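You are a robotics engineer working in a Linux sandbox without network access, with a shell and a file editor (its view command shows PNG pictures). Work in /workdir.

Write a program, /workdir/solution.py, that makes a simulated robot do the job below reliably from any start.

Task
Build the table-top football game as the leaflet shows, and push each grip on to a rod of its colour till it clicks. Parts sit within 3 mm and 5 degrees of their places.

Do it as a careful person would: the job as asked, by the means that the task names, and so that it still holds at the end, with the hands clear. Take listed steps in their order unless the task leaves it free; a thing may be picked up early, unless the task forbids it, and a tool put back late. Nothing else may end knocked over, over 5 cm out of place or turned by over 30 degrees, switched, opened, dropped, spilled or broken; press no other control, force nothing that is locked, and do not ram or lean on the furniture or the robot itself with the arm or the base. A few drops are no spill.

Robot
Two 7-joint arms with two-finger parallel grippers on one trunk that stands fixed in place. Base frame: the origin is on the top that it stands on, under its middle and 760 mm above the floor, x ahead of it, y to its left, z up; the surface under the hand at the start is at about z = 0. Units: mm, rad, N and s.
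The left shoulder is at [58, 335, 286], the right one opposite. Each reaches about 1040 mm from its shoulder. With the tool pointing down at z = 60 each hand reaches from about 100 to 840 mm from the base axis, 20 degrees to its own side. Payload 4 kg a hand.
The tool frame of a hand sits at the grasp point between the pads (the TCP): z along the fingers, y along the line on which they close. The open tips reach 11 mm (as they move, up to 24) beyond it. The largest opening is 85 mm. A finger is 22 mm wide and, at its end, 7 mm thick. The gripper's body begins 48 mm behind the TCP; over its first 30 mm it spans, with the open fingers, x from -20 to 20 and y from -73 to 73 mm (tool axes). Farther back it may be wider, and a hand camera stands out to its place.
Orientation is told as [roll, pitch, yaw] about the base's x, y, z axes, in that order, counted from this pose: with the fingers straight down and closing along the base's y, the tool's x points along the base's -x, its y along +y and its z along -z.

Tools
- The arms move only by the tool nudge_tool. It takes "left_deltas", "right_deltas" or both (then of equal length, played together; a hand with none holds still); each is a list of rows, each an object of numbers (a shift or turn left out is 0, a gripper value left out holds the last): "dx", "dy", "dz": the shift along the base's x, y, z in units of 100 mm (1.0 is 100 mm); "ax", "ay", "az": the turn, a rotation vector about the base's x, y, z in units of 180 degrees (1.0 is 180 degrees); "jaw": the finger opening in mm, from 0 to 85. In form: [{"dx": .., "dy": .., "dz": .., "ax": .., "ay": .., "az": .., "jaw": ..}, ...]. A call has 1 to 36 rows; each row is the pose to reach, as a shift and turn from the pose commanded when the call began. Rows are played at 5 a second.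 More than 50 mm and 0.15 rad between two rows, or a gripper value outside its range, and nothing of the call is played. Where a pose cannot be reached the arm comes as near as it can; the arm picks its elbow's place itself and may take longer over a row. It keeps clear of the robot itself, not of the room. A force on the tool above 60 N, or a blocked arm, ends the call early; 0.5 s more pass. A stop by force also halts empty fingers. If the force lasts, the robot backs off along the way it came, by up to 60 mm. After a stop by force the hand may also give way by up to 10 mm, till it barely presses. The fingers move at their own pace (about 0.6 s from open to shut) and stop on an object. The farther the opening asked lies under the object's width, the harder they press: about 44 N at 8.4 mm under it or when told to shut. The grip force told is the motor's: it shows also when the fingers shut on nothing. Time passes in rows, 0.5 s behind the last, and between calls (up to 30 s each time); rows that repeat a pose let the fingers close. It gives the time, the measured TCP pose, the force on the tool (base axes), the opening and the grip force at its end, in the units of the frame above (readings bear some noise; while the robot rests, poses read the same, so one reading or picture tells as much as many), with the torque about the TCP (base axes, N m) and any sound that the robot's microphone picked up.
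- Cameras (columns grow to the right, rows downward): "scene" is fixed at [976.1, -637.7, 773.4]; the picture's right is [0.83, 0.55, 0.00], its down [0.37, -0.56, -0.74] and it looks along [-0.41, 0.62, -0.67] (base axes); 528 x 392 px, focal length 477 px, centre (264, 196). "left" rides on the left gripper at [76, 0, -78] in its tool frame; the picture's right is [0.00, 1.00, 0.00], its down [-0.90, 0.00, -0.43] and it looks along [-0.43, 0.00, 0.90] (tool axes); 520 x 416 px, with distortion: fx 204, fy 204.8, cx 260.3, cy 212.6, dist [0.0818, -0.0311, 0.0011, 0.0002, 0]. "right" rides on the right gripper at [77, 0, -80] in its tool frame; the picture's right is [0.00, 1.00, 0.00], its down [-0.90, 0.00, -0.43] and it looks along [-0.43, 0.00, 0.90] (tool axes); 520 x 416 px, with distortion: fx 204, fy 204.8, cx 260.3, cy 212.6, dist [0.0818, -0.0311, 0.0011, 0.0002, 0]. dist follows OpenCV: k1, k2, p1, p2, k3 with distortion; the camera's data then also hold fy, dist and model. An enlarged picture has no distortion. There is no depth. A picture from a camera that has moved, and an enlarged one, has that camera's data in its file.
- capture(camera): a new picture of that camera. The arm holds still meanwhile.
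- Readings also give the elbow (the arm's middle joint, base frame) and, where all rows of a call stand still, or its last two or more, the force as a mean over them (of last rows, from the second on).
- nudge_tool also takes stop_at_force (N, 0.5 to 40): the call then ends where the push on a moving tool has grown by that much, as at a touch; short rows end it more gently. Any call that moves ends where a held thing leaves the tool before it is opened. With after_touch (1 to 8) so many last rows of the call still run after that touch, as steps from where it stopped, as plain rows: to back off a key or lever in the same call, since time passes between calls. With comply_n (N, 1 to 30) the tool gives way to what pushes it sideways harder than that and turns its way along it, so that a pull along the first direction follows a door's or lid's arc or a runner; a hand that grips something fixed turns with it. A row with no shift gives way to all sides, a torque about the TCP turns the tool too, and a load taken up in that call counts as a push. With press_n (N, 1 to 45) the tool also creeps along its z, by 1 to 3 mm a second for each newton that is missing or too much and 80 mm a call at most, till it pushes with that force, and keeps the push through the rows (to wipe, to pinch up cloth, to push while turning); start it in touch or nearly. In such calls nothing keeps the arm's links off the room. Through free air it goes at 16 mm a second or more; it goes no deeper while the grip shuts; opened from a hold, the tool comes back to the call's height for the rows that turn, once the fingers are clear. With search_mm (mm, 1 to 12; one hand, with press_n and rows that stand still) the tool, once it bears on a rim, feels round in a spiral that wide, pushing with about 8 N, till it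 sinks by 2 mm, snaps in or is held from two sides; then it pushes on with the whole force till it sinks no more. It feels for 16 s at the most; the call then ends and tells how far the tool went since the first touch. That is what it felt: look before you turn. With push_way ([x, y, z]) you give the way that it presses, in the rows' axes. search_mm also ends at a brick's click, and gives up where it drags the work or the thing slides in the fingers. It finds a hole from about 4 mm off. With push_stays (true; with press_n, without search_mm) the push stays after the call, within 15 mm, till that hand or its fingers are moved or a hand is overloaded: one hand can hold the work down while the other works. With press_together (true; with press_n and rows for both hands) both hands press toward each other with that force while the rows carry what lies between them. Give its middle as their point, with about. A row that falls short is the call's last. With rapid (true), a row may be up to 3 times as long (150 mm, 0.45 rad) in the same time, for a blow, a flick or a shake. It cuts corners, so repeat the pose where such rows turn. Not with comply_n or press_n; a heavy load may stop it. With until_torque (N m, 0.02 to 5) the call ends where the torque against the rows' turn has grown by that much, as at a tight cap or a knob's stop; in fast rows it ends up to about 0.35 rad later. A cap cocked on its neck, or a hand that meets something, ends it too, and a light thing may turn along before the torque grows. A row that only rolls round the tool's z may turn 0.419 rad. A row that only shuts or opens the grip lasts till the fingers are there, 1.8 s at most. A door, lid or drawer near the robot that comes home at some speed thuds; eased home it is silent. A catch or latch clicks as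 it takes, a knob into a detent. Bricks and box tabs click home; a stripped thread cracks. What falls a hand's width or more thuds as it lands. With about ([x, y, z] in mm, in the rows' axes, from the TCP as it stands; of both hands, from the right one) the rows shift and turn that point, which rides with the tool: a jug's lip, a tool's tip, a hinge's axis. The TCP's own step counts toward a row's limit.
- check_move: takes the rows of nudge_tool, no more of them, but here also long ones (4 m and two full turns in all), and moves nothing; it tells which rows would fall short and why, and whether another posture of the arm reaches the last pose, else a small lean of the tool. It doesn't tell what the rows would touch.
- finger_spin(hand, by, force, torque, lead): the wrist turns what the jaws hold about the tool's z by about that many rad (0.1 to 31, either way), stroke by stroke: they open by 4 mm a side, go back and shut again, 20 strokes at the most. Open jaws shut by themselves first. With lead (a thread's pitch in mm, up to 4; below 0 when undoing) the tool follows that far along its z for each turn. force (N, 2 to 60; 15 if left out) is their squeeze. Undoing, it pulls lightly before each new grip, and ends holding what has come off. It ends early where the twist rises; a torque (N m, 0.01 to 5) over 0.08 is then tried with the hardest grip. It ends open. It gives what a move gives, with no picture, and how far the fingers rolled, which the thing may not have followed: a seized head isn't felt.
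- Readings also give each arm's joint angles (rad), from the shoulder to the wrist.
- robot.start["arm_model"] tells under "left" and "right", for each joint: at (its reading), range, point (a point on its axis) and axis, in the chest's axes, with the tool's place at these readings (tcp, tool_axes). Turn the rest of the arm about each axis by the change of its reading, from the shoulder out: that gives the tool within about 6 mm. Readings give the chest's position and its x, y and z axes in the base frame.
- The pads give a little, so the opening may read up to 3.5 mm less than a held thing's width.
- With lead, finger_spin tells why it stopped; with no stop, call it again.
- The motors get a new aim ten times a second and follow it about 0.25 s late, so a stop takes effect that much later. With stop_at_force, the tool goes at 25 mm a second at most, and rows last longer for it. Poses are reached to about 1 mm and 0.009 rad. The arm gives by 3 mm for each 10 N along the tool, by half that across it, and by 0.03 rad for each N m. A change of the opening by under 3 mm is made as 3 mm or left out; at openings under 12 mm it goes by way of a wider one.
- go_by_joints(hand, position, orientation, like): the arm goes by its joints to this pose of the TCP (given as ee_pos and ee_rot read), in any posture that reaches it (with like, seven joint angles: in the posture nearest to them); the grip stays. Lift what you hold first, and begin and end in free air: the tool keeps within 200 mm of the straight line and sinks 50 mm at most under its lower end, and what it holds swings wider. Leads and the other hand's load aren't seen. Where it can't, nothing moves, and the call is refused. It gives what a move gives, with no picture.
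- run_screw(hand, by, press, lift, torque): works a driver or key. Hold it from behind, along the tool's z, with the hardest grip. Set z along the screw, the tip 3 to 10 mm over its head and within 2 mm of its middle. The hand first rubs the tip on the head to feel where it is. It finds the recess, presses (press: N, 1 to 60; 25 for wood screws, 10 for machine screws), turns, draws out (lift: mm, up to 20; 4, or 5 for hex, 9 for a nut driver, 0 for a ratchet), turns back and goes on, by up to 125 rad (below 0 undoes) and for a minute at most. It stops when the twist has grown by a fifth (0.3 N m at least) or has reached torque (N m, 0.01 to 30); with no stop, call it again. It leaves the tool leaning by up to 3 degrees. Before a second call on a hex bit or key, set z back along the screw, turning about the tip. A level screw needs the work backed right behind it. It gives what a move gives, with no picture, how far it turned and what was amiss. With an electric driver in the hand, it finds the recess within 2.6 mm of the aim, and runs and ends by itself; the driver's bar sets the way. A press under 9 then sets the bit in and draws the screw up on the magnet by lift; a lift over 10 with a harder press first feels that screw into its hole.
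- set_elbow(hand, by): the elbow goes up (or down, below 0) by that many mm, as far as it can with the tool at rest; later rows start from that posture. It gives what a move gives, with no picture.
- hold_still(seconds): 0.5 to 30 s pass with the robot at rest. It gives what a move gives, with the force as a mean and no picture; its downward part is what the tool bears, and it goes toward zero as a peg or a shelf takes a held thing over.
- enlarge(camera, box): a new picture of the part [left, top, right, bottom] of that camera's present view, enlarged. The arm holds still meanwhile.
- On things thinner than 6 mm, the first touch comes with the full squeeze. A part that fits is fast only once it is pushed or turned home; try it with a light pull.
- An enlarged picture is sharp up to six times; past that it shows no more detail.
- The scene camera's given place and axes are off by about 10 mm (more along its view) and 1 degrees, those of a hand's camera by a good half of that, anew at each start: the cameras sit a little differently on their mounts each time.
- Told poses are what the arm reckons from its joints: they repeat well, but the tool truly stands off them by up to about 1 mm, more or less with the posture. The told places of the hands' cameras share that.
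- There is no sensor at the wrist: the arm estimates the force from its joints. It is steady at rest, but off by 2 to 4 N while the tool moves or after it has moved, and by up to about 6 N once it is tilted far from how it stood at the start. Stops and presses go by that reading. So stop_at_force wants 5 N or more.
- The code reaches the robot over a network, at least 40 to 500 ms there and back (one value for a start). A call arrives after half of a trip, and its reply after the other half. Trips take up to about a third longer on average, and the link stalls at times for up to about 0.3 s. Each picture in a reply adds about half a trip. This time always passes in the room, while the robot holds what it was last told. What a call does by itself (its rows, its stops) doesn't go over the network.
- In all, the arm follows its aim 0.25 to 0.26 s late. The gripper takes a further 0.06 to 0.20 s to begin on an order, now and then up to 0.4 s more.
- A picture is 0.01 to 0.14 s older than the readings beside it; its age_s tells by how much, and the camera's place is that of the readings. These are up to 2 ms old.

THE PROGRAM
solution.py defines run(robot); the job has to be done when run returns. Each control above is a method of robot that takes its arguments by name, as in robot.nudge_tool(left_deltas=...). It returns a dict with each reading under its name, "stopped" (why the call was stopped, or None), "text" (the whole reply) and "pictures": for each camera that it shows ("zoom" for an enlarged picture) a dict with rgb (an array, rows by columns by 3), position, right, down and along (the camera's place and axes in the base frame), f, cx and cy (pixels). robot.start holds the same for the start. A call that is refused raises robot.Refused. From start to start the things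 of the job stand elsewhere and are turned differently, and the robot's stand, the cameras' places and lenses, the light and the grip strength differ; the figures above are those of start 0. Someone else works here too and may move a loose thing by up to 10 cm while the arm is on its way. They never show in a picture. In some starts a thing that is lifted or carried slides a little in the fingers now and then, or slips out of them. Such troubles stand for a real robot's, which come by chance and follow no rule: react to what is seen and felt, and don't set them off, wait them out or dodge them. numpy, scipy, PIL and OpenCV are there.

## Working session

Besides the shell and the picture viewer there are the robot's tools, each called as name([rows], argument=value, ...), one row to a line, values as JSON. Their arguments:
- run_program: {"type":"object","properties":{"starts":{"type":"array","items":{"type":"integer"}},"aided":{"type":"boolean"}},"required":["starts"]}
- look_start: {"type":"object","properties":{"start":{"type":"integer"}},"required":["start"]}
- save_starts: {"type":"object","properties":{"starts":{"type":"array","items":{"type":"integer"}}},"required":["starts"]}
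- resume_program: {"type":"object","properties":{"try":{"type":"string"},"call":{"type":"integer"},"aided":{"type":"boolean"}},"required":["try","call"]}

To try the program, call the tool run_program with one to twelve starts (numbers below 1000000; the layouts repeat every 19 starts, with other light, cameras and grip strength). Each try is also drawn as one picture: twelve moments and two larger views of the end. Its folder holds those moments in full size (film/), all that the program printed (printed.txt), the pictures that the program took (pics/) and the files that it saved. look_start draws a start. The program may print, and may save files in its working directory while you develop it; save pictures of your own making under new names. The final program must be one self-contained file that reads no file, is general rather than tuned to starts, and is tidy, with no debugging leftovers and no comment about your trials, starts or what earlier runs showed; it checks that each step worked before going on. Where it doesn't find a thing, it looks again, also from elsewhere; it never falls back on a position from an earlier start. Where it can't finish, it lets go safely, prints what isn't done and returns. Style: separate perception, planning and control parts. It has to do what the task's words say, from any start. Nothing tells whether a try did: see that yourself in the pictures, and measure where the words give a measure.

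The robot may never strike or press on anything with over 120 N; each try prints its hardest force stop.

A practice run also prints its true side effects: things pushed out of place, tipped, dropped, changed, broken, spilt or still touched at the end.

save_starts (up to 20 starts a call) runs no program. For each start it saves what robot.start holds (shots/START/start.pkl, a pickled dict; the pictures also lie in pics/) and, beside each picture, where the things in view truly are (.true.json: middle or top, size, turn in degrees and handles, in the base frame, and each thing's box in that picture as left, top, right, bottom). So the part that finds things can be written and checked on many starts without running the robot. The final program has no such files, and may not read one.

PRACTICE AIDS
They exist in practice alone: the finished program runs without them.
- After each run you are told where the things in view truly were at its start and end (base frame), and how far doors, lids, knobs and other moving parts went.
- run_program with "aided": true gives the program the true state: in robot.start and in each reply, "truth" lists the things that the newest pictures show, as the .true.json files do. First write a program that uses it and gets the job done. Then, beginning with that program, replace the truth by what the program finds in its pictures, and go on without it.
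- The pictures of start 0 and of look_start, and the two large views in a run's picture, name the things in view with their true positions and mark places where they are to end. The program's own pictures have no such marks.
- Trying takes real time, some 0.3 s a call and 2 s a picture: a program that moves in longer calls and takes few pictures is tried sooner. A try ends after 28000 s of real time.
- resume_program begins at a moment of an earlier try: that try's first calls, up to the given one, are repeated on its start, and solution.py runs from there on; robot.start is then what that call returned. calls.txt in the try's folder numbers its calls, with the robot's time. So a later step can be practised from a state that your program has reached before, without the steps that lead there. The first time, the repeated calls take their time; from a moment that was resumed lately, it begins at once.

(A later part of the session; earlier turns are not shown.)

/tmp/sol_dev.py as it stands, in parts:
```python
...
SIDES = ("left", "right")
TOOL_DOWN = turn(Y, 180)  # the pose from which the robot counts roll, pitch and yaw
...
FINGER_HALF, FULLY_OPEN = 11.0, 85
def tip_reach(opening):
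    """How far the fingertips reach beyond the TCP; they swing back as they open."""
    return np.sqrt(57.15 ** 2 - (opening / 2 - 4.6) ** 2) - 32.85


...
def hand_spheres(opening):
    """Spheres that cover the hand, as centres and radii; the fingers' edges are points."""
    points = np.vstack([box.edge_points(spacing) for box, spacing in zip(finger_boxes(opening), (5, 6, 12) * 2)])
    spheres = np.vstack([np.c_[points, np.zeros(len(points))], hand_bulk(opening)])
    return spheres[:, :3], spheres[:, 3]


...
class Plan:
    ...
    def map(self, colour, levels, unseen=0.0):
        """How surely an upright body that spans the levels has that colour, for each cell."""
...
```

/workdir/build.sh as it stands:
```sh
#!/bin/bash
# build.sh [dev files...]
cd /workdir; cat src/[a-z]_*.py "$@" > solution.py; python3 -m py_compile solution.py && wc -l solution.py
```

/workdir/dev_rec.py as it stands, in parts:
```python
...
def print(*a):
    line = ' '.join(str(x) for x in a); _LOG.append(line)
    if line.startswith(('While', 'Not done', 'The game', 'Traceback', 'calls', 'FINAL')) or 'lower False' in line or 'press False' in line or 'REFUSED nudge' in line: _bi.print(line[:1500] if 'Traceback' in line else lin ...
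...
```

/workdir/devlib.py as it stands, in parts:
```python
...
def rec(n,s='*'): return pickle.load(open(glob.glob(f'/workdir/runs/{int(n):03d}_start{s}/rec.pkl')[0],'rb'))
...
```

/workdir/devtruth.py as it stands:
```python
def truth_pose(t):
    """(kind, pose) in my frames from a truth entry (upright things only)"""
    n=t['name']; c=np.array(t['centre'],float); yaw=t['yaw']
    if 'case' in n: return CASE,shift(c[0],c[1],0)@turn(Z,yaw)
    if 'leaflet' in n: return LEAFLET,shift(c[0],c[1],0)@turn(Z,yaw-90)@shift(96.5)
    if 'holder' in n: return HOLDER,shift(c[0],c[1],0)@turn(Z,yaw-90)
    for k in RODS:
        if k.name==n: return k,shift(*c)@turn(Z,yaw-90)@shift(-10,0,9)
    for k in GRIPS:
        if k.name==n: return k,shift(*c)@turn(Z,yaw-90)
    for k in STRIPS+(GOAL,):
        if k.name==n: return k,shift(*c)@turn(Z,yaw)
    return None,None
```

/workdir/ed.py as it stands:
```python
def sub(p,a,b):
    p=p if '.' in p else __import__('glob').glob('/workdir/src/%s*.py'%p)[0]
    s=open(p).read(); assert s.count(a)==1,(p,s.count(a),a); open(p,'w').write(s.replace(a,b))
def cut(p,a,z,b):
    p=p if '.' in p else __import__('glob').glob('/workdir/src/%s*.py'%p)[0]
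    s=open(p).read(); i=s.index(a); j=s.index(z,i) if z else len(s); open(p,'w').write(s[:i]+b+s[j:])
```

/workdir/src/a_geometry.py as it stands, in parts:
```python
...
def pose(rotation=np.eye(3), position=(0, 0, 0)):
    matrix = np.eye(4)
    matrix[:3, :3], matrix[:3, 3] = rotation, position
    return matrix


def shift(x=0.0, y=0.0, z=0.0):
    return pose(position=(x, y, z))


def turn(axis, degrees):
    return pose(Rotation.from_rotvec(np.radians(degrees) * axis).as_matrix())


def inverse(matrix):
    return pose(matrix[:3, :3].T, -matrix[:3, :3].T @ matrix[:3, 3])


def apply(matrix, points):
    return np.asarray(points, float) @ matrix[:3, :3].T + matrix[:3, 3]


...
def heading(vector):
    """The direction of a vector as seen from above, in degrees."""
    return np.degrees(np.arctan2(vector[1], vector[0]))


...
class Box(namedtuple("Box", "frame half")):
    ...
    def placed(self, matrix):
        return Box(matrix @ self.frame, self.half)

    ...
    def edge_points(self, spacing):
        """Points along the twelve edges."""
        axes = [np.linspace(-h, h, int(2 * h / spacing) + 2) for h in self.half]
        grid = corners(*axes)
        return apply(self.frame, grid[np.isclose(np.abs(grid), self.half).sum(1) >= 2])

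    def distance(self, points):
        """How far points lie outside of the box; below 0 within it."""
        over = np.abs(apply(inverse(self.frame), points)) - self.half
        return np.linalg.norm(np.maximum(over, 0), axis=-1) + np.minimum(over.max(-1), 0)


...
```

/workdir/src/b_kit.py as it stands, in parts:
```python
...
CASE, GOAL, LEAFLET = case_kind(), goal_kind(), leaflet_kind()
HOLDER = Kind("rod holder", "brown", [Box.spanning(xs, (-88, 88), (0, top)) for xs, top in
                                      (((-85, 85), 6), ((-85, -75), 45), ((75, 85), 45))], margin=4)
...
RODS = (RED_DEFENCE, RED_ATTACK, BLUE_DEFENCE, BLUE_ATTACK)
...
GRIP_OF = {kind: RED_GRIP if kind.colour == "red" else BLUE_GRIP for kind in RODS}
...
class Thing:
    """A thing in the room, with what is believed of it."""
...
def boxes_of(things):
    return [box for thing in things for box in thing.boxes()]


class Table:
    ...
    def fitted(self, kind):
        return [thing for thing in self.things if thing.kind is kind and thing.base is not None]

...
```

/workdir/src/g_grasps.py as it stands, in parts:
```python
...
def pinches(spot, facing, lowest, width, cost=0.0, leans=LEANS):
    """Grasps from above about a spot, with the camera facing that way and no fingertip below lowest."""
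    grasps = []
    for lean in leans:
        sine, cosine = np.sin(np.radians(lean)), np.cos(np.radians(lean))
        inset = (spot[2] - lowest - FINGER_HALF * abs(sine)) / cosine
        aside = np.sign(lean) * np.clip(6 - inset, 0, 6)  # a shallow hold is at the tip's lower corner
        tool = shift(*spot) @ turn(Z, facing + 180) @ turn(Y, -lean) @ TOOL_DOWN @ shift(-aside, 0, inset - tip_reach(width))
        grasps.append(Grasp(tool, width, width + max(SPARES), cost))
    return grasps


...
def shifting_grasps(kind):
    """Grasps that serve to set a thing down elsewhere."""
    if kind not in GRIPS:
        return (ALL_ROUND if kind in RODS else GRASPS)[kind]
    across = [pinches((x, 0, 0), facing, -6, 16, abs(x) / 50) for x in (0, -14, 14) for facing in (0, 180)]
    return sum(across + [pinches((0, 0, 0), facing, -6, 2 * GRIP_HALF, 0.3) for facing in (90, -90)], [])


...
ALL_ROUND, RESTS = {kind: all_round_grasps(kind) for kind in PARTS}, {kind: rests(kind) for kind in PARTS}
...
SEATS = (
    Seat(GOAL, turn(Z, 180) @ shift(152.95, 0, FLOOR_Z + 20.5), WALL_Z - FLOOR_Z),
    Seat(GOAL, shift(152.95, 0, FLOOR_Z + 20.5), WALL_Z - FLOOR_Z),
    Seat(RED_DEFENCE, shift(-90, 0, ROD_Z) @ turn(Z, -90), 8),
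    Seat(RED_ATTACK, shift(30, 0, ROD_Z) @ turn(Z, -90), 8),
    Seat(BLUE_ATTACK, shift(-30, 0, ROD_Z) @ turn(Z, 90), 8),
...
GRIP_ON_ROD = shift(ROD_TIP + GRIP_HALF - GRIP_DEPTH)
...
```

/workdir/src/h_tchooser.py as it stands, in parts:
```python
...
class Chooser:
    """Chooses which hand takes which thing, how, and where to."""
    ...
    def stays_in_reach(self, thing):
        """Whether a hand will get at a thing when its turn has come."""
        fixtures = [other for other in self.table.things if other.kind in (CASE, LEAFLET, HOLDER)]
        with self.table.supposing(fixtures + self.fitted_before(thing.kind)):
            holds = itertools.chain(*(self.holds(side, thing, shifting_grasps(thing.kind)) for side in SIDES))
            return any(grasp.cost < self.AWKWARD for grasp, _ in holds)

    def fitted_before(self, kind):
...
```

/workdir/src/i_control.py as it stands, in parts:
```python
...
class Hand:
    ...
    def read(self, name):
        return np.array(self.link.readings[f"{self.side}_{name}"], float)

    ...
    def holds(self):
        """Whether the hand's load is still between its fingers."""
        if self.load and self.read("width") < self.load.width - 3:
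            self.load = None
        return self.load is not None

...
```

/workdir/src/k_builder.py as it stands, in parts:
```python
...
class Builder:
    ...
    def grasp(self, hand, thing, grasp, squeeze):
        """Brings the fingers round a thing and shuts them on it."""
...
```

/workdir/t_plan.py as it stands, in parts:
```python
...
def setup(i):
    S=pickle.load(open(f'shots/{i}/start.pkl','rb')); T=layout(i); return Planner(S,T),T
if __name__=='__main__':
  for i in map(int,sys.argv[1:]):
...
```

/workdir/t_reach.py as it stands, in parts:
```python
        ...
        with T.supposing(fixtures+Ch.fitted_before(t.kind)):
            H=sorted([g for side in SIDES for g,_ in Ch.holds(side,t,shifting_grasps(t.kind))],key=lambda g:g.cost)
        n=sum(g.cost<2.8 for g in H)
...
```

```bash
cd /workdir && export OMP_NUM_THREADS=1; cp -r src bak/src_n; cat > /tmp/e.py <<'EOF'
from ed import *
sub('g_grasps', '''        sine, cosine = np.sin(np.radians(lean)), np.cos(np.radians(lean))
        inset = (spot[2] - lowest - FINGER_HALF * abs(sine)) / cosine
        aside = np.sign(lean) * np.clip(6 - inset, 0, 6)  # a shallow hold is at the tip's lower corner
        tool = shift(*spot) @ turn(Z, facing + 180) @ turn(Y, -lean) @ TOOL_DOWN @ shift(-aside, 0, inset - tip_reach(width))
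''', '''        sine, cosine = abs(np.sin(np.radians(lean))), np.cos(np.radians(lean))
        aside = np.clip(6 - (spot[2] - lowest - FINGER_HALF * sine) / cosine, 0, 6)  # a shallow hold is at the tip's lower corner
        inset = (spot[2] - lowest - (FINGER_HALF - aside) * sine) / cosine
        tool = shift(*spot) @ turn(Z, facing + 180) @ turn(Y, -lean) @ TOOL_DOWN @ shift(-np.sign(lean) * aside, 0, inset - tip_reach(width))
''')
sub('h_tchooser', '''        """Whether a hand will get at a thing when its turn has come."""''', '''        """Whether there will be several easy ways to grasp a strip or a grip across its width when its turn has come."""''')
sub('h_tchooser', '''            return any(grasp.cost < self.AWKWARD for grasp, _ in holds)
''', '''            easy = (grasp for grasp, _ in holds if grasp.cost < self.AWKWARD and grasp.width < thing.kind.size[0])
            return len(list(itertools.islice(easy, 3))) == 3
''')
EOF
PYTHONPATH=. python3 /tmp/e.py; python3 - <<'EOF'
exec(open('devlib.py').read())
for g in pinches((0,0,0),180,-6,16):
    P=apply(g.tool,hand_spheres(16)[0][hand_spheres(16)[1]==0]); print(round(P[:,2].min(),2),apply(inverse(g.tool),[0,0,0]).round(1), round(tip_reach(16),1))
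EOF
(timeout 560 python3 t_plan.py 0 2 4 6 8 10 12 14 16 18 > /tmp/a.txt &  timeout 560 python3 t_plan.py 1 3 5 7 9 11 13 15 17 > /tmp/b.txt; wait); cat /tmp/a.txt /tmp/b.txt | sort -n | sed 's/<[0-9]*:[0-9]*> //g'
```

```text
-6.0 [-0.   0.  18.2] 24.2
-6.0 [-2.2  0.  19.9] 24.2
-6.0 [ 2.2 -0.  19.9] 24.2
-6.0 [-4.3  0.  20.6] 24.2
-6.0 [ 4.3 -0.  20.6] 24.2
-6.0 [-6.   0.  20.4] 24.2
-6.0 [ 6.   0.  20.4] 24.2
-6.0 [-6.   0.  20.7] 24.2
-6.0 [-6.   0.  20.9] 24.2
0 l0 l0 r0 r0 r0 r0 l0 l12 l0 l0 r0/0b0 r0/12b0 r0/0b0 l0/0b0 65s
1 EARLY red grip r0->[650. -25.] l0 r12 r0 r0 r0 r0 l0 l0 l0 l0 r0/0b0 r12/12b0 r0/0b0+9 l0/0b0 72s
2 EARLY blue grip l0->[375. -75.] l0 l0 r0 r0 r0 r0 l0 l0 l0 l0 r0/0b0 r12/12b0 r0/0b0 l0/0b0+6 67s
3 EARLY red grip r0->[625. -50.] l0 l0 r0 r0 r0 r0 r0 l0 l0 l0 r0/0b0 r0/0b0+6 l0/0b0+9 l0/0b0 66s
4 EARLY red grip r0->[500.  75.] EARLY blue grip l12->[425. 150.] r0 r24 r0 r0 r12 r0 r0 r0 RELAY l35!3.6->[650.  25.] l24 RELAY l35!3.5->[625. -50.] r0 r0/0b17 RELAY r0->[500.  75.] r0/0b12 l12/12b0 RELAY r12->[600. -50.] l12/12b0 89s
5 EARLY blue grip r0->[ 475. -150.] l12 l0 r0 r0 r0 r0 l0 l0 l0 l12 RELAY r0->[450. 225.] l0/0b0 r0/24b12!2.6 r0/0b0 r12/12b12 81s
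6 EARLY red grip r12->[425.  50.] l12 l0 r0 r0 r0 r0 l0 r24 l0 l12 r12/12b12 r12/17b0+6 r0/0b0 r0/0b12 53s
7 EARLY red grip r12->[ 450. -225.] l12 l0 r0 r0 r0 r12 l12 l0 l0 l12 r12/17b0 r12/27b0!2.5 r0/12b12 RELAY r24->[ 450. -175.] l0/12b12 52s
8 l0 l0 r0 r0 r0 r0 l0 l0 l0 l0 r0/0b0 r12/12b0 r0/0b0 l0/0b0+9 56s
9 EARLY red grip r0->[650.   0.] l0 r12 r0 r0 r0 r0 l0 l0 l0 l0 l0/12b0 r12/12b0 r0/0b0 r12/12b0+9 57s
10 EARLY blue grip l0->[375. -75.] l0 l0 r0 r0 r0 r0 l0 l0 l0 l0 r0/0b0 RELAY l12->[400. 275.] l0/0b0 r0/0b0 r0/0b0+6 83s
11 EARLY red grip r0->[ 450. -225.] l12 l0 r0 r0 r0 r0 l0 r12 l0 l12 r12/12b12 r12/17b0 r0/0b0 l0/0b12 49s
12 EARLY red grip r0->[475. 125.] r0 r24 r0 r0 r0 r0 r0 r0 RELAY l35!3.0->[650.   0.] r0 r24 r0/0b12 RELAY r0->[475. 125.] r0/0b12 l0/0b0 l12/12b0 64s
13 EARLY red grip r0->[ 500. -100.] EARLY blue grip r12->[425. 150.] EARLY blue grip l0->[ 425. -100.] l0 r0 r0 r12 r12 r12 r0 r0 r24 r12 r12/17b0 r0/0b17 l0/24b0 l0/12b0 71s
14 EARLY red grip r0->[375.   0.] EARLY blue grip l0->[ 375. -100.] r0 l0 r0 r0 r0 r0 l0 l0 l0 l0 r0/0b0 r12/12b0+6 r0/0b0 l0/0b0+6 61s
15 EARLY side rail r0->[250.  50.] r0 r12 r0 r0 r0 r0 r0 r0 RELAY l45!5.0->[625. -50.] r0 r12 r0/0b17 r0/0b12 l12/12b0 l12/12b0 67s
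```

```bash
cd /workdir && export OMP_NUM_THREADS=1; cat > t_drop.py <<'EOF'
"""can a grip that lies somewhere beside the built case be got?"""
exec(open('t_plan.py').read().split("if __name__")[0])
rng=np.random.default_rng(1)
for i in map(int,sys.argv[1:]):
    P,T=setup(i); case=T.case; Ch=Chooser(P)
    T.things=[t for t in T.things if t.kind in (CASE,LEAFLET,HOLDER)]+[Thing(s.kind,case.pose@s.pose,case) for s in SEATS]
    out=[]; n=0
    for k,rk in enumerate(RODS):
        rod=T.fitted(rk)[0]
        for _ in range(5):
            while True:
                p=rod.pose@shift(rng.uniform(95,190),rng.uniform(-50,50),8-49)@turn(Z,rng.uniform(0,360)); g=Thing(GRIP_OF[rk],p)
                if min(b.distance(g.kind.hull.placed(p).edge_points(5)).min() for b in boxes_of(T.things))>0.5: break
            T.things.append(g)
            ok=any(True for G in (shifting_grasps(g.kind),ALL_ROUND[g.kind]) for side in SIDES for _ in Ch.holds(side,g,G)); n+=ok
            if not ok: l=inverse(rod.pose)@p; out.append('%s(%.0f %.0f %.0f)'%(rk.name[0]+rk.name.split()[1][0],l[0,3],l[1,3],heading(l[:3,0])%180))
            T.things.remove(g)
        T.things.append(Thing(GRIP_OF[rk],rod.pose@GRIP_ON_ROD,rod))
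    print(i,n,'/20',' '.join(out),flush=True)
EOF
(timeout 560 python3 t_plan.py 16 17 18 > /tmp/a.txt &  timeout 560 python3 t_drop.py 0 1 4 7 13 16 > /tmp/b.txt; wait); cat /tmp/a.txt /tmp/b.txt | sed 's/<[0-9]*:[0-9]*> //g'
```

```text
16 EARLY red end bar r35!3.1->[ 325. -300.] EARLY red grip r12->[475.  50.] EARLY blue grip l0->[475. -50.] l12 l0 r0 r0 r0 r12 l12 l0 l0 l12 r12/17b0 l12/17b0+6 r0/12b12 l0/12b12 69s
17 EARLY red grip r0->[375.  50.] l0 l0 r0 r0 r0 r0 l0 l0 l0 l0 r12/12b12 l0/0b0+6 r0/0b0 l0/0b0 60s
18 EARLY blue grip r0->[375.  50.] l0 l0 r0 r0 r0 r0 l0 l0 l0 l0 r0/0b0 r12/12b0+6 r0/0b0 r0/0b0+6 78s
0 16 /20 ra(114 -24 90) bd(109 32 66) ba(113 -42 128) ba(174 39 58)
1 15 /20 rd(118 27 76) rd(111 -12 114) ra(102 -24 95) bd(105 -30 102) bd(125 -19 28)
4 18 /20 bd(107 -28 22) ba(110 1 52)
7 17 /20 ra(122 -40 87) ra(136 19 56) bd(108 -11 122)
13 15 /20 rd(108 48 1) ra(114 -26 178) bd(115 28 100) bd(112 -1 135) ba(114 -15 16)
16 15 /20 rd(114 -2 139) rd(140 14 138) ra(116 -18 15) bd(111 11 14) ba(105 -11 49)
```

```bash
cd /workdir && cp -r src bak/src_o && ./build.sh devtruth.py dev_rec.py
```

```text
2575 solution.py
```

run_program(starts=[130,127,125,129,137,126,123,124,121,119], aided=true)

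```text
start 130: the program ran to its end; ended at 1231 s after 543 calls; force stops 0; side effects: none; picture: runs/038_start130/film.png
truly, at the start (base frame, mm): football game case middle [625.0, 25.0, 41.0], turned 90.0 degrees; red defence rod middle [607.0, -320.0, 34.0], turned 84.0 degrees; blue attack rod middle [596.0, -228.0, 34.0], turned -96.0 degrees; red attack rod middle [602.0, -365.0, 34.0], turned 84.0 degrees; blue defence rod middle [592.0, -273.0, 34.0], turned -96.0 degrees; goal middle [447.0, 314.0, 21.0], turned 111.0 degrees; side rail middle [633.0, 251.0, 6.0], turned -177.0 degrees; red end bar middle [779.0, 31.0, 6.0], turned 81.0 degrees; goal middle [453.0, 431.0, 21.0], turned 118.0 degrees; side rail middle [670.0, 297.0, 6.0], turned -179.0 degrees; blue end bar middle [704.0, 398.0, 6.0], turned 146.0 degrees; red grip middle [759.0, -109.0, 8.0], turned 89.0 degrees; blue grip middle [503.0, -62.0, 8.0], turned -103.0 degrees; red grip middle [756.0, -222.0, 8.0], turned 77.0 degrees; blue grip middle [489.0, -117.0, 8.0], turned -94.0 degrees; football game leaflet middle [335.0, 29.0, 133.0], turned 92.0 degrees
truly, at the end (base frame, mm): football game case middle [625.0, 25.0, 41.0], turned 90.0 degrees; red defence rod middle [636.0, -65.0, 40.0], turned 90.0 degrees; blue attack rod middle [614.0, -5.0, 40.0], turned -90.0 degrees; red attack rod middle [635.0, 55.0, 40.0], turned 90.0 degrees; blue defence rod middle [615.0, 115.0, 40.0], turned -90.0 degrees; goal middle [625.0, -128.0, 33.0], turned -90.0 degrees; side rail middle [705.0, 25.0, 60.0], turned 90.0 degrees; red end bar middle [625.0, -118.0, 72.0], turned -180.0 degrees; goal middle [625.0, 178.0, 33.0], turned 90.0 degrees; side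 rail middle [545.0, 25.0, 60.0], turned 90.0 degrees; blue end bar middle [625.0, 168.0, 72.0], turned -180.0 degrees; red grip middle [753.0, -65.0, 49.0], turned 90.0 degrees; blue grip middle [497.0, -4.0, 49.0], turned -90.0 degrees; red grip middle [752.0, 55.0, 49.0], turned 90.0 degrees; blue grip middle [498.0, 115.0, 49.0], turned -90.0 degrees
While making room round the case: the fingers did not get hold of the red end bar.
The game is built.
calls 543 cpu 198

start 127: the program ran to its end; ended at 1796 s after 781 calls; force stops 0; side effects: none; picture: runs/038_start127/film.png
truly, at the start (base frame, mm): football game case middle [461.0, -305.0, 41.0], turned -42.0 degrees; red defence rod middle [200.0, -530.0, 34.0], turned 54.0 degrees; blue attack rod middle [238.0, -446.0, 34.0], turned -126.0 degrees; red attack rod middle [173.0, -566.0, 34.0], turned 54.0 degrees; blue defence rod middle [211.0, -482.0, 34.0], turned -126.0 degrees; goal middle [607.0, 33.0, 21.0], turned 66.0 degrees; side rail middle [622.0, -123.0, 6.0], turned 135.0 degrees; red end bar middle [756.0, -113.0, 6.0], turned 132.0 degrees; goal middle [555.0, 103.0, 21.0], turned 42.0 degrees; side rail middle [658.0, -100.0, 6.0], turned 133.0 degrees; blue end bar middle [802.0, -71.0, 6.0], turned 142.0 degrees; red grip middle [381.0, -479.0, 8.0], turned 39.0 degrees; blue grip middle [304.0, -348.0, 8.0], turned -135.0 degrees; red grip middle [445.0, -463.0, 8.0], turned 37.0 degrees; blue grip middle [272.0, -288.0, 8.0], turned -136.0 degrees; football game leaflet middle [245.0, -68.0, 133.0], turned 45.0 degrees
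truly, at the end (base frame, mm): football game case middle [462.0, -305.0, 41.0], turned -42.0 degrees; red defence rod middle [388.0, -253.0, 40.0], turned -42.0 degrees; blue attack rod middle [446.0, -277.0, 40.0], turned 138.0 degrees; red attack rod middle [477.0, -333.0, 40.0], turned -42.0 degrees; blue defence rod middle [536.0, -357.0, 40.0], turned 139.0 degrees; goal middle [347.0, -203.0, 33.0], turned 138.0 degrees; side rail middle [515.0, -245.0, 60.0], turned 138.0 degrees; red end bar middle [355.0, -210.0, 72.0], turned 48.0 degrees; goal middle [576.0, -406.0, 33.0], turned -42.0 degrees; side rail middle [409.0, -364.0, 60.0], turned 138.0 degrees; blue end bar middle [569.0, -399.0, 72.0], turned 48.0 degrees; red grip middle [399.0, -420.0, 49.0], turned -42.0 degrees; blue grip middle [614.0, -269.0, 49.0], turned 139.0 degrees; red grip middle [310.0, -341.0, 49.0], turned -42.0 degrees; blue grip middle [524.0, -190.0, 49.0], turned 138.0 degrees
While looking over the table: the left hand did not get to [537. -87. 370.]: out of reach.
While looking over the table: the left hand did not get to [536. -86. 370.]: out of reach.
While looking over the table: the left hand did not get to [534. -85. 370.]: out of reach.
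While fitting the side rail: the part has slipped out of the right hand.
While fitting the side rail: the fingers did not get hold of the side rail.
The game is built.
calls 781 cpu 367

start 125: the program ran to its end; ended at 1692 s after 691 calls; force stops 0; side effects: none; picture: runs/038_start125/film.png
truly, at the start (base frame, mm): football game case middle [575.0, 25.0, 41.0], turned 90.0 degrees; red defence rod middle [681.0, -333.0, 34.0], turned 91.0 degrees; blue attack rod middle [659.0, -244.0, 34.0], turned -89.0 degrees; red attack rod middle [682.0, -378.0, 34.0], turned 91.0 degrees; blue defence rod middle [660.0, -288.0, 34.0], turned -89.0 degrees; goal middle [494.0, 372.0, 21.0], turned 90.0 degrees; side rail middle [550.0, 230.0, 6.0], turned -179.0 degrees; red end bar middle [645.0, 366.0, 6.0], turned 178.0 degrees; goal middle [510.0, 438.0, 21.0], turned 110.0 degrees; side rail middle [564.0, 311.0, 6.0], turned -175.0 degrees; blue end bar middle [660.0, 440.0, 6.0], turned -172.0 degrees; red grip middle [717.0, -90.0, 8.0], turned 97.0 degrees; blue grip middle [411.0, -85.0, 8.0], turned -96.0 degrees; red grip middle [740.0, -143.0, 8.0], turned 80.0 degrees; blue grip middle [427.0, -120.0, 8.0], turned -90.0 degrees; football game leaflet middle [274.0, 33.0, 133.0], turned 90.0 degrees
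truly, at the end (base frame, mm): football game case middle [575.0, 25.0, 41.0], turned 90.0 degrees; red defence rod middle [585.0, -65.0, 40.0], turned 90.0 degrees; blue attack rod middle [565.0, -5.0, 40.0], turned -90.0 degrees; red attack rod middle [586.0, 55.0, 40.0], turned 90.0 degrees; blue defence rod middle [565.0, 115.0, 40.0], turned -90.0 degrees; goal middle [575.0, -128.0, 33.0], turned -90.0 degrees; side rail middle [495.0, 25.0, 60.0], turned 90.0 degrees; red end bar middle [575.0, -118.0, 72.0], turned 180.0 degrees; goal middle [575.0, 178.0, 33.0], turned 90.0 degrees; side rail middle [655.0, 25.0, 60.0], turned -90.0 degrees; blue end bar middle [575.0, 168.0, 72.0], turned 180.0 degrees; red grip middle [702.0, -65.0, 49.0], turned 90.0 degrees; blue grip middle [448.0, 116.0, 49.0], turned -90.0 degrees; red grip middle [703.0, 55.0, 49.0], turned 90.0 degrees; blue grip middle [448.0, -4.0, 49.0], turned -90.0 degrees
While fitting the blue end bar: the part has slipped out of the left hand.
While fitting the blue end bar: the fingers did not get hold of the blue end bar.
The game is built.
calls 691 cpu 269

start 129: the program ran to its end; ended at 1068 s after 511 calls; force stops 0; side effects: none; picture: runs/038_start129/film.png
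truly, at the start (base frame, mm): football game case middle [495.0, -389.0, 41.0], turned 45.0 degrees; red defence rod middle [176.0, -573.0, 34.0], turned 31.0 degrees; blue attack rod middle [243.0, -509.0, 34.0], turned -149.0 degrees; red attack rod middle [137.0, -596.0, 34.0], turned 31.0 degrees; blue defence rod middle [204.0, -533.0, 34.0], turned -149.0 degrees; goal middle [669.0, -117.0, 21.0], turned 42.0 degrees; side rail middle [666.0, -212.0, 6.0], turned 127.0 degrees; red end bar middle [796.0, -233.0, 6.0], turned 128.0 degrees; goal middle [738.0, -84.0, 21.0], turned 50.0 degrees; side rail middle [628.0, -457.0, 6.0], turned -145.0 degrees; blue end bar middle [858.0, -166.0, 6.0], turned 134.0 degrees; red grip middle [500.0, -599.0, 8.0], turned 33.0 degrees; blue grip middle [331.0, -364.0, 8.0], turned -133.0 degrees; red grip middle [425.0, -663.0, 8.0], turned 47.0 degrees; blue grip middle [308.0, -403.0, 8.0], turned -141.0 degrees; rod holder middle [190.0, -553.0, 23.0], turned 31.0 degrees
truly, at the end (base frame, mm): football game case middle [495.0, -389.0, 41.0], turned 45.0 degrees; red defence rod middle [438.0, -460.0, 40.0], turned 45.0 degrees; blue attack rod middle [467.0, -403.0, 40.0], turned -135.0 degrees; red attack rod middle [524.0, -376.0, 40.0], turned 45.0 degrees; blue defence rod middle [552.0, -319.0, 40.0], turned -135.0 degrees; goal middle [386.0, -497.0, 33.0], turned -135.0 degrees; side rail middle [552.0, -446.0, 60.0], turned 45.0 degrees; red end bar middle [394.0, -491.0, 72.0], turned -45.0 degrees; goal middle [604.0, -282.0, 33.0], turned 45.0 degrees; side rail middle [439.0, -332.0, 60.0], turned -135.0 degrees; blue end bar middle [596.0, -289.0, 72.0], turned 135.0 degrees; red grip middle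 [607.0, -459.0, 49.0], turned 45.0 degrees; blue grip middle [470.0, -236.0, 49.0], turned -135.0 degrees; red grip middle [520.0, -543.0, 49.0], turned 45.0 degrees; blue grip middle [384.0, -320.0, 49.0], turned -135.0 degrees; rod holder middle [189.0, -553.0, 23.0], turned 31.0 degrees
While fitting the goal: the fingers did not get hold of the goal.
The game is built.
calls 511 cpu 199

start 137: the program ran to its end; ended at 1060 s after 506 calls; force stops 0; side effects: none; picture: runs/038_start137/film.png
truly, at the start (base frame, mm): football game case middle [495.0, -389.0, 41.0], turned 45.0 degrees; red defence rod middle [186.0, -572.0, 34.0], turned 51.0 degrees; blue attack rod middle [228.0, -489.0, 34.0], turned -129.0 degrees; red attack rod middle [158.0, -607.0, 34.0], turned 51.0 degrees; blue defence rod middle [199.0, -524.0, 34.0], turned -129.0 degrees; goal middle [584.0, -3.0, 21.0], turned 45.0 degrees; side rail middle [693.0, -258.0, 6.0], turned 132.0 degrees; red end bar middle [776.0, -200.0, 6.0], turned 126.0 degrees; goal middle [652.0, 30.0, 21.0], turned 52.0 degrees; side rail middle [689.0, -195.0, 6.0], turned 135.0 degrees; blue end bar middle [828.0, -152.0, 6.0], turned 140.0 degrees; red grip middle [597.0, -528.0, 8.0], turned 37.0 degrees; blue grip middle [270.0, -436.0, 8.0], turned -135.0 degrees; red grip middle [535.0, -572.0, 8.0], turned 25.0 degrees; blue grip middle [396.0, -311.0, 8.0], turned -102.0 degrees; football game leaflet middle [308.0, -169.0, 133.0], turned 44.0 degrees
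truly, at the end (base frame, mm): football game case middle [495.0, -389.0, 41.0], turned 45.0 degrees; red defence rod middle [439.0, -460.0, 40.0], turned 45.0 degrees; blue attack rod middle [466.0, -403.0, 40.0], turned -135.0 degrees; red attack rod middle [524.0, -375.0, 40.0], turned 45.0 degrees; blue defence rod middle [552.0, -319.0, 40.0], turned -135.0 degrees; goal middle [387.0, -497.0, 33.0], turned -135.0 degrees; side rail middle [551.0, -445.0, 60.0], turned 45.0 degrees; red end bar middle [394.0, -489.0, 72.0], turned -45.0 degrees; goal middle [603.0, -281.0, 33.0], turned 45.0 degrees; side rail middle [439.0, -332.0, 60.0], turned 45.0 degrees; blue end bar middle [597.0, -288.0, 72.0], turned 135.0 degrees; red grip middle [522.0, -543.0, 49.0], turned 45.0 degrees; blue grip middle [384.0, -320.0, 49.0], turned -135.0 degrees; red grip middle [606.0, -458.0, 49.0], turned 45.0 degrees; blue grip middle [470.0, -236.0, 49.0], turned -135.0 degrees; rod holder middle [193.0, -548.0, 23.0], turned 51.0 degrees
The game is built.
calls 506 cpu 182

start 126: the program ran to its end; ended at 1000 s after 489 calls; force stops 0; side effects: none; picture: runs/038_start126/film.png
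truly, at the start (base frame, mm): football game case middle [495.0, -318.0, 41.0], turned 45.0 degrees; red defence rod middle [258.0, -590.0, 34.0], turned 35.0 degrees; blue attack rod middle [320.0, -522.0, 34.0], turned -145.0 degrees; red attack rod middle [222.0, -616.0, 34.0], turned 35.0 degrees; blue defence rod middle [284.0, -548.0, 34.0], turned -145.0 degrees; goal middle [596.0, 67.0, 21.0], turned 47.0 degrees; side rail middle [644.0, -177.0, 6.0], turned 133.0 degrees; red end bar middle [796.0, -136.0, 6.0], turned 130.0 degrees; goal middle [717.0, 60.0, 21.0], turned 35.0 degrees; side rail middle [628.0, -51.0, 6.0], turned 132.0 degrees; blue end bar middle [842.0, -65.0, 6.0], turned 141.0 degrees; red grip middle [524.0, -469.0, 8.0], turned 32.0 degrees; blue grip middle [278.0, -362.0, 8.0], turned -133.0 degrees; red grip middle [478.0, -511.0, 8.0], turned 52.0 degrees; blue grip middle [330.0, -290.0, 8.0], turned -165.0 degrees; football game leaflet middle [307.0, -91.0, 133.0], turned 47.0 degrees
truly, at the end (base frame, mm): football game case middle [495.0, -318.0, 41.0], turned 45.0 degrees; red defence rod middle [438.0, -389.0, 40.0], turned 45.0 degrees; blue attack rod middle [467.0, -333.0, 40.0], turned -135.0 degrees; red attack rod middle [524.0, -305.0, 40.0], turned 45.0 degrees; blue defence rod middle [551.0, -247.0, 40.0], turned -135.0 degrees; goal middle [387.0, -426.0, 33.0], turned -135.0 degrees; side rail middle [439.0, -261.0, 60.0], turned 45.0 degrees; red end bar middle [395.0, -420.0, 72.0], turned -45.0 degrees; goal middle [603.0, -209.0, 33.0], turned 45.0 degrees; side rail middle [552.0, -374.0, 60.0], turned 45.0 degrees; blue end bar middle [596.0, -217.0, 72.0], turned 135.0 degrees; red grip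 middle [521.0, -472.0, 49.0], turned 45.0 degrees; blue grip middle [384.0, -250.0, 49.0], turned -135.0 degrees; red grip middle [607.0, -387.0, 49.0], turned 45.0 degrees; blue grip middle [468.0, -165.0, 49.0], turned -135.0 degrees; rod holder middle [271.0, -569.0, 23.0], turned 35.0 degrees
The game is built.
calls 489 cpu 153

start 123: the program ran to its end; ended at 1006 s after 465 calls; force stops 0; side effects: none; picture: runs/038_start123/film.png
truly, at the start (base frame, mm): football game case middle [475.0, 25.0, 41.0], turned 90.0 degrees; red defence rod middle [423.0, -317.0, 34.0], turned 89.0 degrees; blue attack rod middle [404.0, -227.0, 34.0], turned -91.0 degrees; red attack rod middle [422.0, -362.0, 34.0], turned 89.0 degrees; blue defence rod middle [403.0, -272.0, 34.0], turned -91.0 degrees; goal middle [270.0, 366.0, 21.0], turned 94.0 degrees; side rail middle [519.0, 252.0, 6.0], turned 180.0 degrees; red end bar middle [546.0, 366.0, 6.0], turned 179.0 degrees; goal middle [318.0, 425.0, 21.0], turned 93.0 degrees; side rail middle [430.0, 311.0, 6.0], turned -178.0 degrees; blue end bar middle [564.0, 420.0, 6.0], turned -168.0 degrees; red grip middle [620.0, -112.0, 8.0], turned 104.0 degrees; blue grip middle [340.0, -158.0, 8.0], turned -74.0 degrees; red grip middle [604.0, -187.0, 8.0], turned 110.0 degrees; blue grip middle [346.0, -99.0, 8.0], turned -89.0 degrees; rod holder middle [413.0, -295.0, 23.0], turned 89.0 degrees
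truly, at the end (base frame, mm): football game case middle [475.0, 25.0, 41.0], turned 90.0 degrees; red defence rod middle [485.0, -64.0, 40.0], turned 90.0 degrees; blue attack rod middle [465.0, -5.0, 40.0], turned -90.0 degrees; red attack rod middle [486.0, 55.0, 40.0], turned 90.0 degrees; blue defence rod middle [465.0, 116.0, 40.0], turned -90.0 degrees; goal middle [476.0, 179.0, 33.0], turned 90.0 degrees; side rail middle [555.0, 25.0, 60.0], turned 90.0 degrees; red end bar middle [475.0, -118.0, 72.0], turned 180.0 degrees; goal middle [475.0, -128.0, 33.0], turned -90.0 degrees; side rail middle [395.0, 25.0, 60.0], turned 90.0 degrees; blue end bar middle [475.0, 168.0, 72.0], turned -180.0 degrees; red grip middle [602.0, -64.0, 49.0], turned 90.0 degrees; blue grip middle [348.0, -5.0, 49.0], turned -90.0 degrees; red grip middle [603.0, 55.0, 49.0], turned 90.0 degrees; blue grip middle [348.0, 116.0, 49.0], turned -90.0 degrees
The game is built.
calls 465 cpu 153

start 124: the program ran to its end; ended at 939 s after 446 calls; force stops 0; side effects: none; picture: runs/038_start124/film.png
truly, at the start (base frame, mm): football game case middle [525.0, 25.0, 41.0], turned 90.0 degrees; red defence rod middle [513.0, -333.0, 34.0], turned 73.0 degrees; blue attack rod middle [520.0, -241.0, 34.0], turned -107.0 degrees; red attack rod middle [499.0, -376.0, 34.0], turned 73.0 degrees; blue defence rod middle [507.0, -284.0, 34.0], turned -107.0 degrees; goal middle [322.0, 379.0, 21.0], turned 67.0 degrees; side rail middle [511.0, 258.0, 6.0], turned -178.0 degrees; red end bar middle [619.0, 370.0, 6.0], turned 180.0 degrees; goal middle [420.0, 427.0, 21.0], turned 86.0 degrees; side rail middle [561.0, 314.0, 6.0], turned -177.0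 degrees; blue end bar middle [597.0, 429.0, 6.0], turned 177.0 degrees; red grip middle [685.0, -28.0, 8.0], turned 93.0 degrees; blue grip middle [371.0, -169.0, 8.0], turned -93.0 degrees; red grip middle [692.0, -145.0, 8.0], turned 53.0 degrees; blue grip middle [373.0, -39.0, 8.0], turned -103.0 degrees; football game leaflet middle [221.0, 25.0, 133.0], turned 90.0 degrees
truly, at the end (base frame, mm): football game case middle [525.0, 25.0, 41.0], turned 90.0 degrees; red defence rod middle [536.0, -65.0, 40.0], turned 90.0 degrees; blue attack rod middle [515.0, -4.0, 40.0], turned -90.0 degrees; red attack rod middle [536.0, 55.0, 40.0], turned 90.0 degrees; blue defence rod middle [515.0, 116.0, 40.0], turned -90.0 degrees; goal middle [525.0, 178.0, 33.0], turned 90.0 degrees; side rail middle [446.0, 25.0, 60.0], turned 90.0 degrees; red end bar middle [526.0, -117.0, 72.0], turned -180.0 degrees; goal middle [525.0, -127.0, 33.0], turned -90.0 degrees; side rail middle [605.0, 26.0, 60.0], turned 90.0 degrees; blue end bar middle [525.0, 169.0, 72.0], turned -180.0 degrees; red grip middle [653.0, -64.0, 49.0], turned 90.0 degrees; blue grip middle [398.0, 115.0, 49.0], turned -90.0 degrees; red grip middle [653.0, 55.0, 49.0], turned 90.0 degrees; blue grip middle [398.0, -4.0, 49.0], turned -90.0 degrees
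The game is built.
calls 446 cpu 140

start 121: the program ran to its end; ended at 1320 s after 582 calls; force stops 0; side effects: none; picture: runs/038_start121/film.png
truly, at the start (base frame, mm): football game case middle [625.0, 25.0, 41.0], turned 90.0 degrees; red defence rod middle [666.0, -333.0, 34.0], turned 83.0 degrees; blue attack rod middle [656.0, -241.0, 34.0], turned -97.0 degrees; red attack rod middle [661.0, -378.0, 34.0], turned 83.0 degrees; blue defence rod middle [651.0, -286.0, 34.0], turned -97.0 degrees; goal middle [495.0, 352.0, 21.0], turned 89.0 degrees; side rail middle [599.0, 252.0, 6.0], turned 178.0 degrees; red end bar middle [702.0, 344.0, 6.0], turned -179.0 degrees; goal middle [479.0, 433.0, 21.0], turned 120.0 degrees; side rail middle [638.0, 302.0, 6.0], turned -177.0 degrees; blue end bar middle [728.0, 425.0, 6.0], turned 158.0 degrees; red grip middle [770.0, -92.0, 8.0], turned 120.0 degrees; blue grip middle [380.0, -131.0, 8.0], turned -67.0 degrees; red grip middle [791.0, -163.0, 8.0], turned 52.0 degrees; blue grip middle [474.0, -62.0, 8.0], turned -87.0 degrees; football game leaflet middle [330.0, 118.0, 133.0], turned 91.0 degrees
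truly, at the end (base frame, mm): football game case middle [625.0, 25.0, 41.0], turned 90.0 degrees; red defence rod middle [635.0, -65.0, 40.0], turned 90.0 degrees; blue attack rod middle [615.0, -5.0, 40.0], turned -90.0 degrees; red attack rod middle [636.0, 55.0, 40.0], turned 90.0 degrees; blue defence rod middle [615.0, 115.0, 40.0], turned -90.0 degrees; goal middle [626.0, 178.0, 33.0], turned 90.0 degrees; side rail middle [705.0, 25.0, 60.0], turned -90.0 degrees; red end bar middle [625.0, -118.0, 72.0], turned -180.0 degrees; goal middle [625.0, -128.0, 33.0], turned -90.0 degrees; side rail middle [545.0, 25.0, 60.0], turned -90.0 degrees; blue end bar middle [625.0, 169.0, 72.0], turned 180.0 degrees; red grip middle [752.0, -65.0, 49.0], turned 90.0 degrees; blue grip middle [498.0, -4.0, 49.0], turned -90.0 degrees; red grip middle [753.0, 55.0, 49.0], turned 90.0 degrees; blue grip middle [498.0, 116.0, 49.0], turned -90.0 degrees
  lower False [ 0.35  0.67 19.46] [ 2.3 -0.7 -0.1]
While fitting the blue end bar: the fingers did not get hold of the blue end bar.
The game is built.
calls 582 cpu 206

start 119: the program ran to its end; ended at 1041 s after 487 calls; force stops 0; side effects: none; picture: runs/038_start119/film.png
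truly, at the start (base frame, mm): football game case middle [524.0, 11.0, 41.0], turned 178.0 degrees; red defence rod middle [489.0, -332.0, 34.0], turned 74.0 degrees; blue attack rod middle [494.0, -239.0, 34.0], turned -106.0 degrees; red attack rod middle [476.0, -375.0, 34.0], turned 74.0 degrees; blue defence rod middle [482.0, -283.0, 34.0], turned -106.0 degrees; goal middle [454.0, 360.0, 21.0], turned 111.0 degrees; side rail middle [549.0, 220.0, 6.0], turned -164.0 degrees; red end bar middle [617.0, 359.0, 6.0], turned 173.0 degrees; goal middle [320.0, 397.0, 21.0], turned 87.0 degrees; side rail middle [525.0, 305.0, 6.0], turned -179.0 degrees; blue end bar middle [606.0, 421.0, 6.0], turned 174.0 degrees; red grip middle [635.0, -121.0, 8.0], turned 109.0 degrees; blue grip middle [408.0, -159.0, 8.0], turned -102.0 degrees; red grip middle [672.0, -200.0, 8.0], turned 125.0 degrees; blue grip middle [429.0, -106.0, 8.0], turned -87.0 degrees; football game leaflet middle [227.0, 35.0, 133.0], turned 91.0 degrees
truly, at the end (base frame, mm): football game case middle [524.0, 11.0, 41.0], turned 178.0 degrees; red defence rod middle [614.0, 19.0, 40.0], turned 178.0 degrees; blue attack rod middle [553.0, 0.0, 40.0], turned -2.0 degrees; red attack rod middle [494.0, 22.0, 40.0], turned 178.0 degrees; blue defence rod middle [434.0, 5.0, 40.0], turned -2.0 degrees; goal middle [677.0, 6.0, 33.0], turned -2.0 degrees; side rail middle [526.0, 91.0, 60.0], turned 178.0 degrees; red end bar middle [666.0, 6.0, 72.0], turned 88.0 degrees; goal middle [371.0, 17.0, 33.0], turned 178.0 degrees; side rail middle [522.0, -69.0, 60.0], turned 178.0 degrees; blue end bar middle [381.0, 16.0, 72.0], turned 88.0 degrees; red grip middle [498.0, 139.0, 49.0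], turned 178.0 degrees; blue grip middle [549.0, -117.0, 49.0], turned -2.0 degrees; red grip middle [618.0, 136.0, 49.0], turned 178.0 degrees; blue grip middle [430.0, -112.0, 49.0], turned -2.0 degrees
The game is built.
calls 487 cpu 209
```

```bash
cd /workdir && export OMP_NUM_THREADS=1; head -24 runs/038_start127/log.txt | cut -c1-330; python3 - <<'EOF'
exec(open('devlib.py').read())
R=rec(38,127); S=R['start']
for k in ('left_ee_pos','left_ee_rot','left_joint angles','left_elbow','right_ee_pos','right_ee_rot','right_joint angles','right_elbow'): print(k,S[k])
for n,(name,kw,r) in enumerate(R['log'][:10],1):
    print(n,name,[k for k in kw], r if isinstance(r,str) else (r['left_ee_pos'],r['right_ee_pos'],r['left_joint angles']))
print(R['log'][0][2]['text'])
EOF
```

```text
   [2 nudge_tool] None | left hand out of reach, approached as far as the arm can: row 4 (row 4: joint 6 at its end (1 is at the shoulder); short by 10.0 mm and 0.0 rad)
   [3 nudge_tool] None | left hand out of reach, approached as far as the arm can: row 1 (row 1: joint 6 at its end (1 is at the shoulder); short by 4.0 mm and 0.0 rad)
While looking over the table: the left hand did not get to [537. -87. 370.]: out of reach.
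   [5 nudge_tool] None | left hand out of reach, approached as far as the arm can: row 1 (row 1: joint 6 at its end (1 is at the shoulder); short by 4.0 mm and 0.0 rad)
   [6 nudge_tool] None | left hand out of reach, approached as far as the arm can: row 1 (row 1: joint 6 at its end (1 is at the shoulder); short by 8.0 mm and 0.0 rad)
   [7 nudge_tool] None | left hand out of reach, approached as far as the arm can: row 1 (row 1: joint 6 at its end (1 is at the shoulder); short by 3.0 mm and 0.0 rad)
   [8 nudge_tool] None | left hand out of reach, approached as far as the arm can: row 1 (row 1: joint 6 at its end (1 is at the shoulder); short by 7.0 mm and 0.0 rad)
While looking over the table: the left hand did not get to [536. -86. 370.]: out of reach.
   [10 nudge_tool] None | left hand out of reach, approached as far as the arm can: row 2 (row 2: joint 6 at its end (1 is at the shoulder); short by 9.0 mm and 0.0 rad)
   [11 nudge_tool] None | left hand out of reach, approached as far as the arm can: row 1 (row 1: joint 6 at its end (1 is at the shoulder); short by 5.0 mm and 0.0 rad)
   [12 nudge_tool] None | left hand out of reach, approached as far as the arm can: row 2 (row 2: joint 6 at its end (1 is at the shoulder); short by 6.0 mm and 0.0 rad)
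   [13 nudge_tool] None | left hand out of reach, approached as far as the arm can: row 2 (row 2: joint 6 at its end (1 is at the shoulder); short by 6.0 mm and 0.0 rad)
While looking over the table: the left hand did not get to [534. -85. 370.]: out of reach.
   [15 nudge_tool] None | left hand out of reach, approached as far as the arm can: row 3 (row 3: joint 6 at its end (1 is at the shoulder); short by 3.0 mm and 0.0 rad)
  mount [ 1.42  2.81 -2.03 -2.78  1.88  5.57] miss 1.5 (-0.9 2.0 -0.2|0.5)
  mount [-4.89  0.25 -2.69  3.26  7.53 -3.33] miss 1.2 (-1.1 0.7 -0.0|0.5)
   52 refind_case  case             s0.99 v1.00 d[ 0.4 -0.6 -0.1 -0.   0.  -0.5] err(-0.7 0.6 -0.1|0.5)
  stock leaflet(-0.4 -0.6 -0.7|0.0) reddefe(0.0 -0.5 0.0|-0.6) redatta(0.1 -0.4 -0.0|-0.4) bluedef(0.5 0.7 0.0|-0.5) blueatt(0.9 0.3 -0.0|-0.4) rodhold(-0.7 -0.4 0.0|-0.4) goal(2.5 0.7 -0.5|0.0) goal(2.3 1.4 -0.4|0.2) siderai(0.7 -2.0 -0.0|-0.4) siderai(1.2 -1.9 -0.0|-0.3) redendb(1.2 -1.7 -0.2|-0.3) blueend(1.2 -2.4 -0.1|-0.5) 
== making room round the case call 70 t 155
   77 best_from    red grip         s0.81 v1.00 d[-0.1  0.6  0.1  0.  -0.  -0.2] err(-1.5 -0.1 0.1|-179.6)
   77 best_from    red grip         s0.77 v1.00 d[-0.1  0.6  0.1  0.  -0.  -0.2] err(-1.5 -0.1 0.1|-179.5)
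   77 best_from    red grip         s0.95 v1.00 d[ 0.4 -0.4  0.4 -0.  -0.  -0.1] err(-1.2 0.0 0.3|0.5)
   77 best_from    red grip         s0.95 v1.00 d[ 0.4 -0.4  0.3 -0.  -0.  -0.1] err(-1.2 0.0 0.3|0.6)
   79 best_from    red grip         s0.87 v1.00 d[-0.  -0.6  0.  -0.  -0.  -0.1] err(-1.2 -0.6 0.3|0.5)
left_ee_pos [536.5, -87.6, 272.1]
left_ee_rot [0.0, -0.002, 0.0]
left_joint angles [0.757, 0.862, 0.134, 0.641, -0.101, 1.644, 2.464]
left_elbow [295.9, 114.1, 559.0]
right_ee_pos [371.7, -505.0, 329.7]
right_ee_rot [0.0, 0.0, 0.0]
right_joint angles [0.016, 0.12, 0.609, 1.676, -0.07, 1.367, -2.538]
right_elbow [114.0, -336.2, 703.0]
1 nudge_tool ['right_deltas'] ([536.5, -87.6, 271.9], [371.3, -504.7, 370.1], [0.757, 0.862, 0.134, 0.639, -0.101, 1.644, 2.464])
2 nudge_tool ['left_deltas'] ([537.2, -86.8, 349.1], [371.3, -504.8, 369.8], [0.721, 1.0, 0.124, 0.087, -0.117, 2.054, 2.431])
3 nudge_tool ['left_deltas'] ([536.2, -87.5, 349.7], [371.4, -504.8, 369.7], [0.723, 1.009, 0.122, 0.065, -0.117, 2.068, 2.429])
4 nudge_tool ['right_deltas'] ([536.1, -87.5, 349.9], [371.4, -504.8, 369.8], [0.723, 1.007, 0.122, 0.065, -0.117, 2.068, 2.429])
5 nudge_tool ['left_deltas'] ([536.0, -86.3, 352.3], [371.4, -504.8, 369.8], [0.721, 1.004, 0.122, 0.066, -0.117, 2.068, 2.429])
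6 nudge_tool ['left_deltas'] ([536.0, -86.3, 352.3], [371.4, -504.8, 369.8], [0.721, 1.004, 0.122, 0.066, -0.117, 2.068, 2.429])
7 nudge_tool ['left_deltas'] ([534.9, -86.4, 353.6], [371.4, -504.8, 369.8], [0.723, 0.993, 0.122, 0.086, -0.115, 2.059, 2.431])
8 nudge_tool ['left_deltas'] ([536.2, -86.4, 354.6], [371.4, -504.8, 369.8], [0.721, 1.0, 0.122, 0.065, -0.117, 2.068, 2.429])
9 nudge_tool ['right_deltas'] ([536.0, -86.4, 354.7], [371.4, -504.8, 369.8], [0.721, 1.0, 0.122, 0.065, -0.117, 2.068, 2.429])
10 nudge_tool ['left_deltas'] ([534.7, -85.5, 357.6], [371.4, -504.8, 369.8], [0.723, 0.993, 0.122, 0.072, -0.115, 2.068, 2.431])
time: 1.2
left_ee_pos: [536.5, -87.6, 271.9]
left_ee_rot: [0.0, 0.0, 0.0]
left_ft_force: [0.0, 0.0, -0.2]
left_torque: [0.04, 0.0, 0.01]
left_width: 85.3
left_gripper_force: 0.0
left_joint angles: [0.757, 0.862, 0.134, 0.639, -0.101, 1.644, 2.464]
left_elbow: [295.9, 114.1, 559.0]
right_ee_pos: [371.3, -504.7, 370.1]
right_ee_rot: [-0.002, -0.002, 0.0]
right_ft_force: [1.0, -0.1, -1.6]
right_torque: [-0.07, -0.01, -0.09]
right_width: 85.3
right_gripper_force: 0.0
right_joint angles: [0.019, 0.103, 0.609, 1.562, -0.059, 1.492, -2.552]
right_elbow: [107.0, -335.9, 703.9]
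right joints allow a turn about the tool's z of: [0.524, -5.585]
chest position: [0.2, 0.1, 285.8]
chest axes: [[1.0, 0.0, 0.0], [0.0, 1.0, 0.0], [0.0, 0.0, 1.0]]
```

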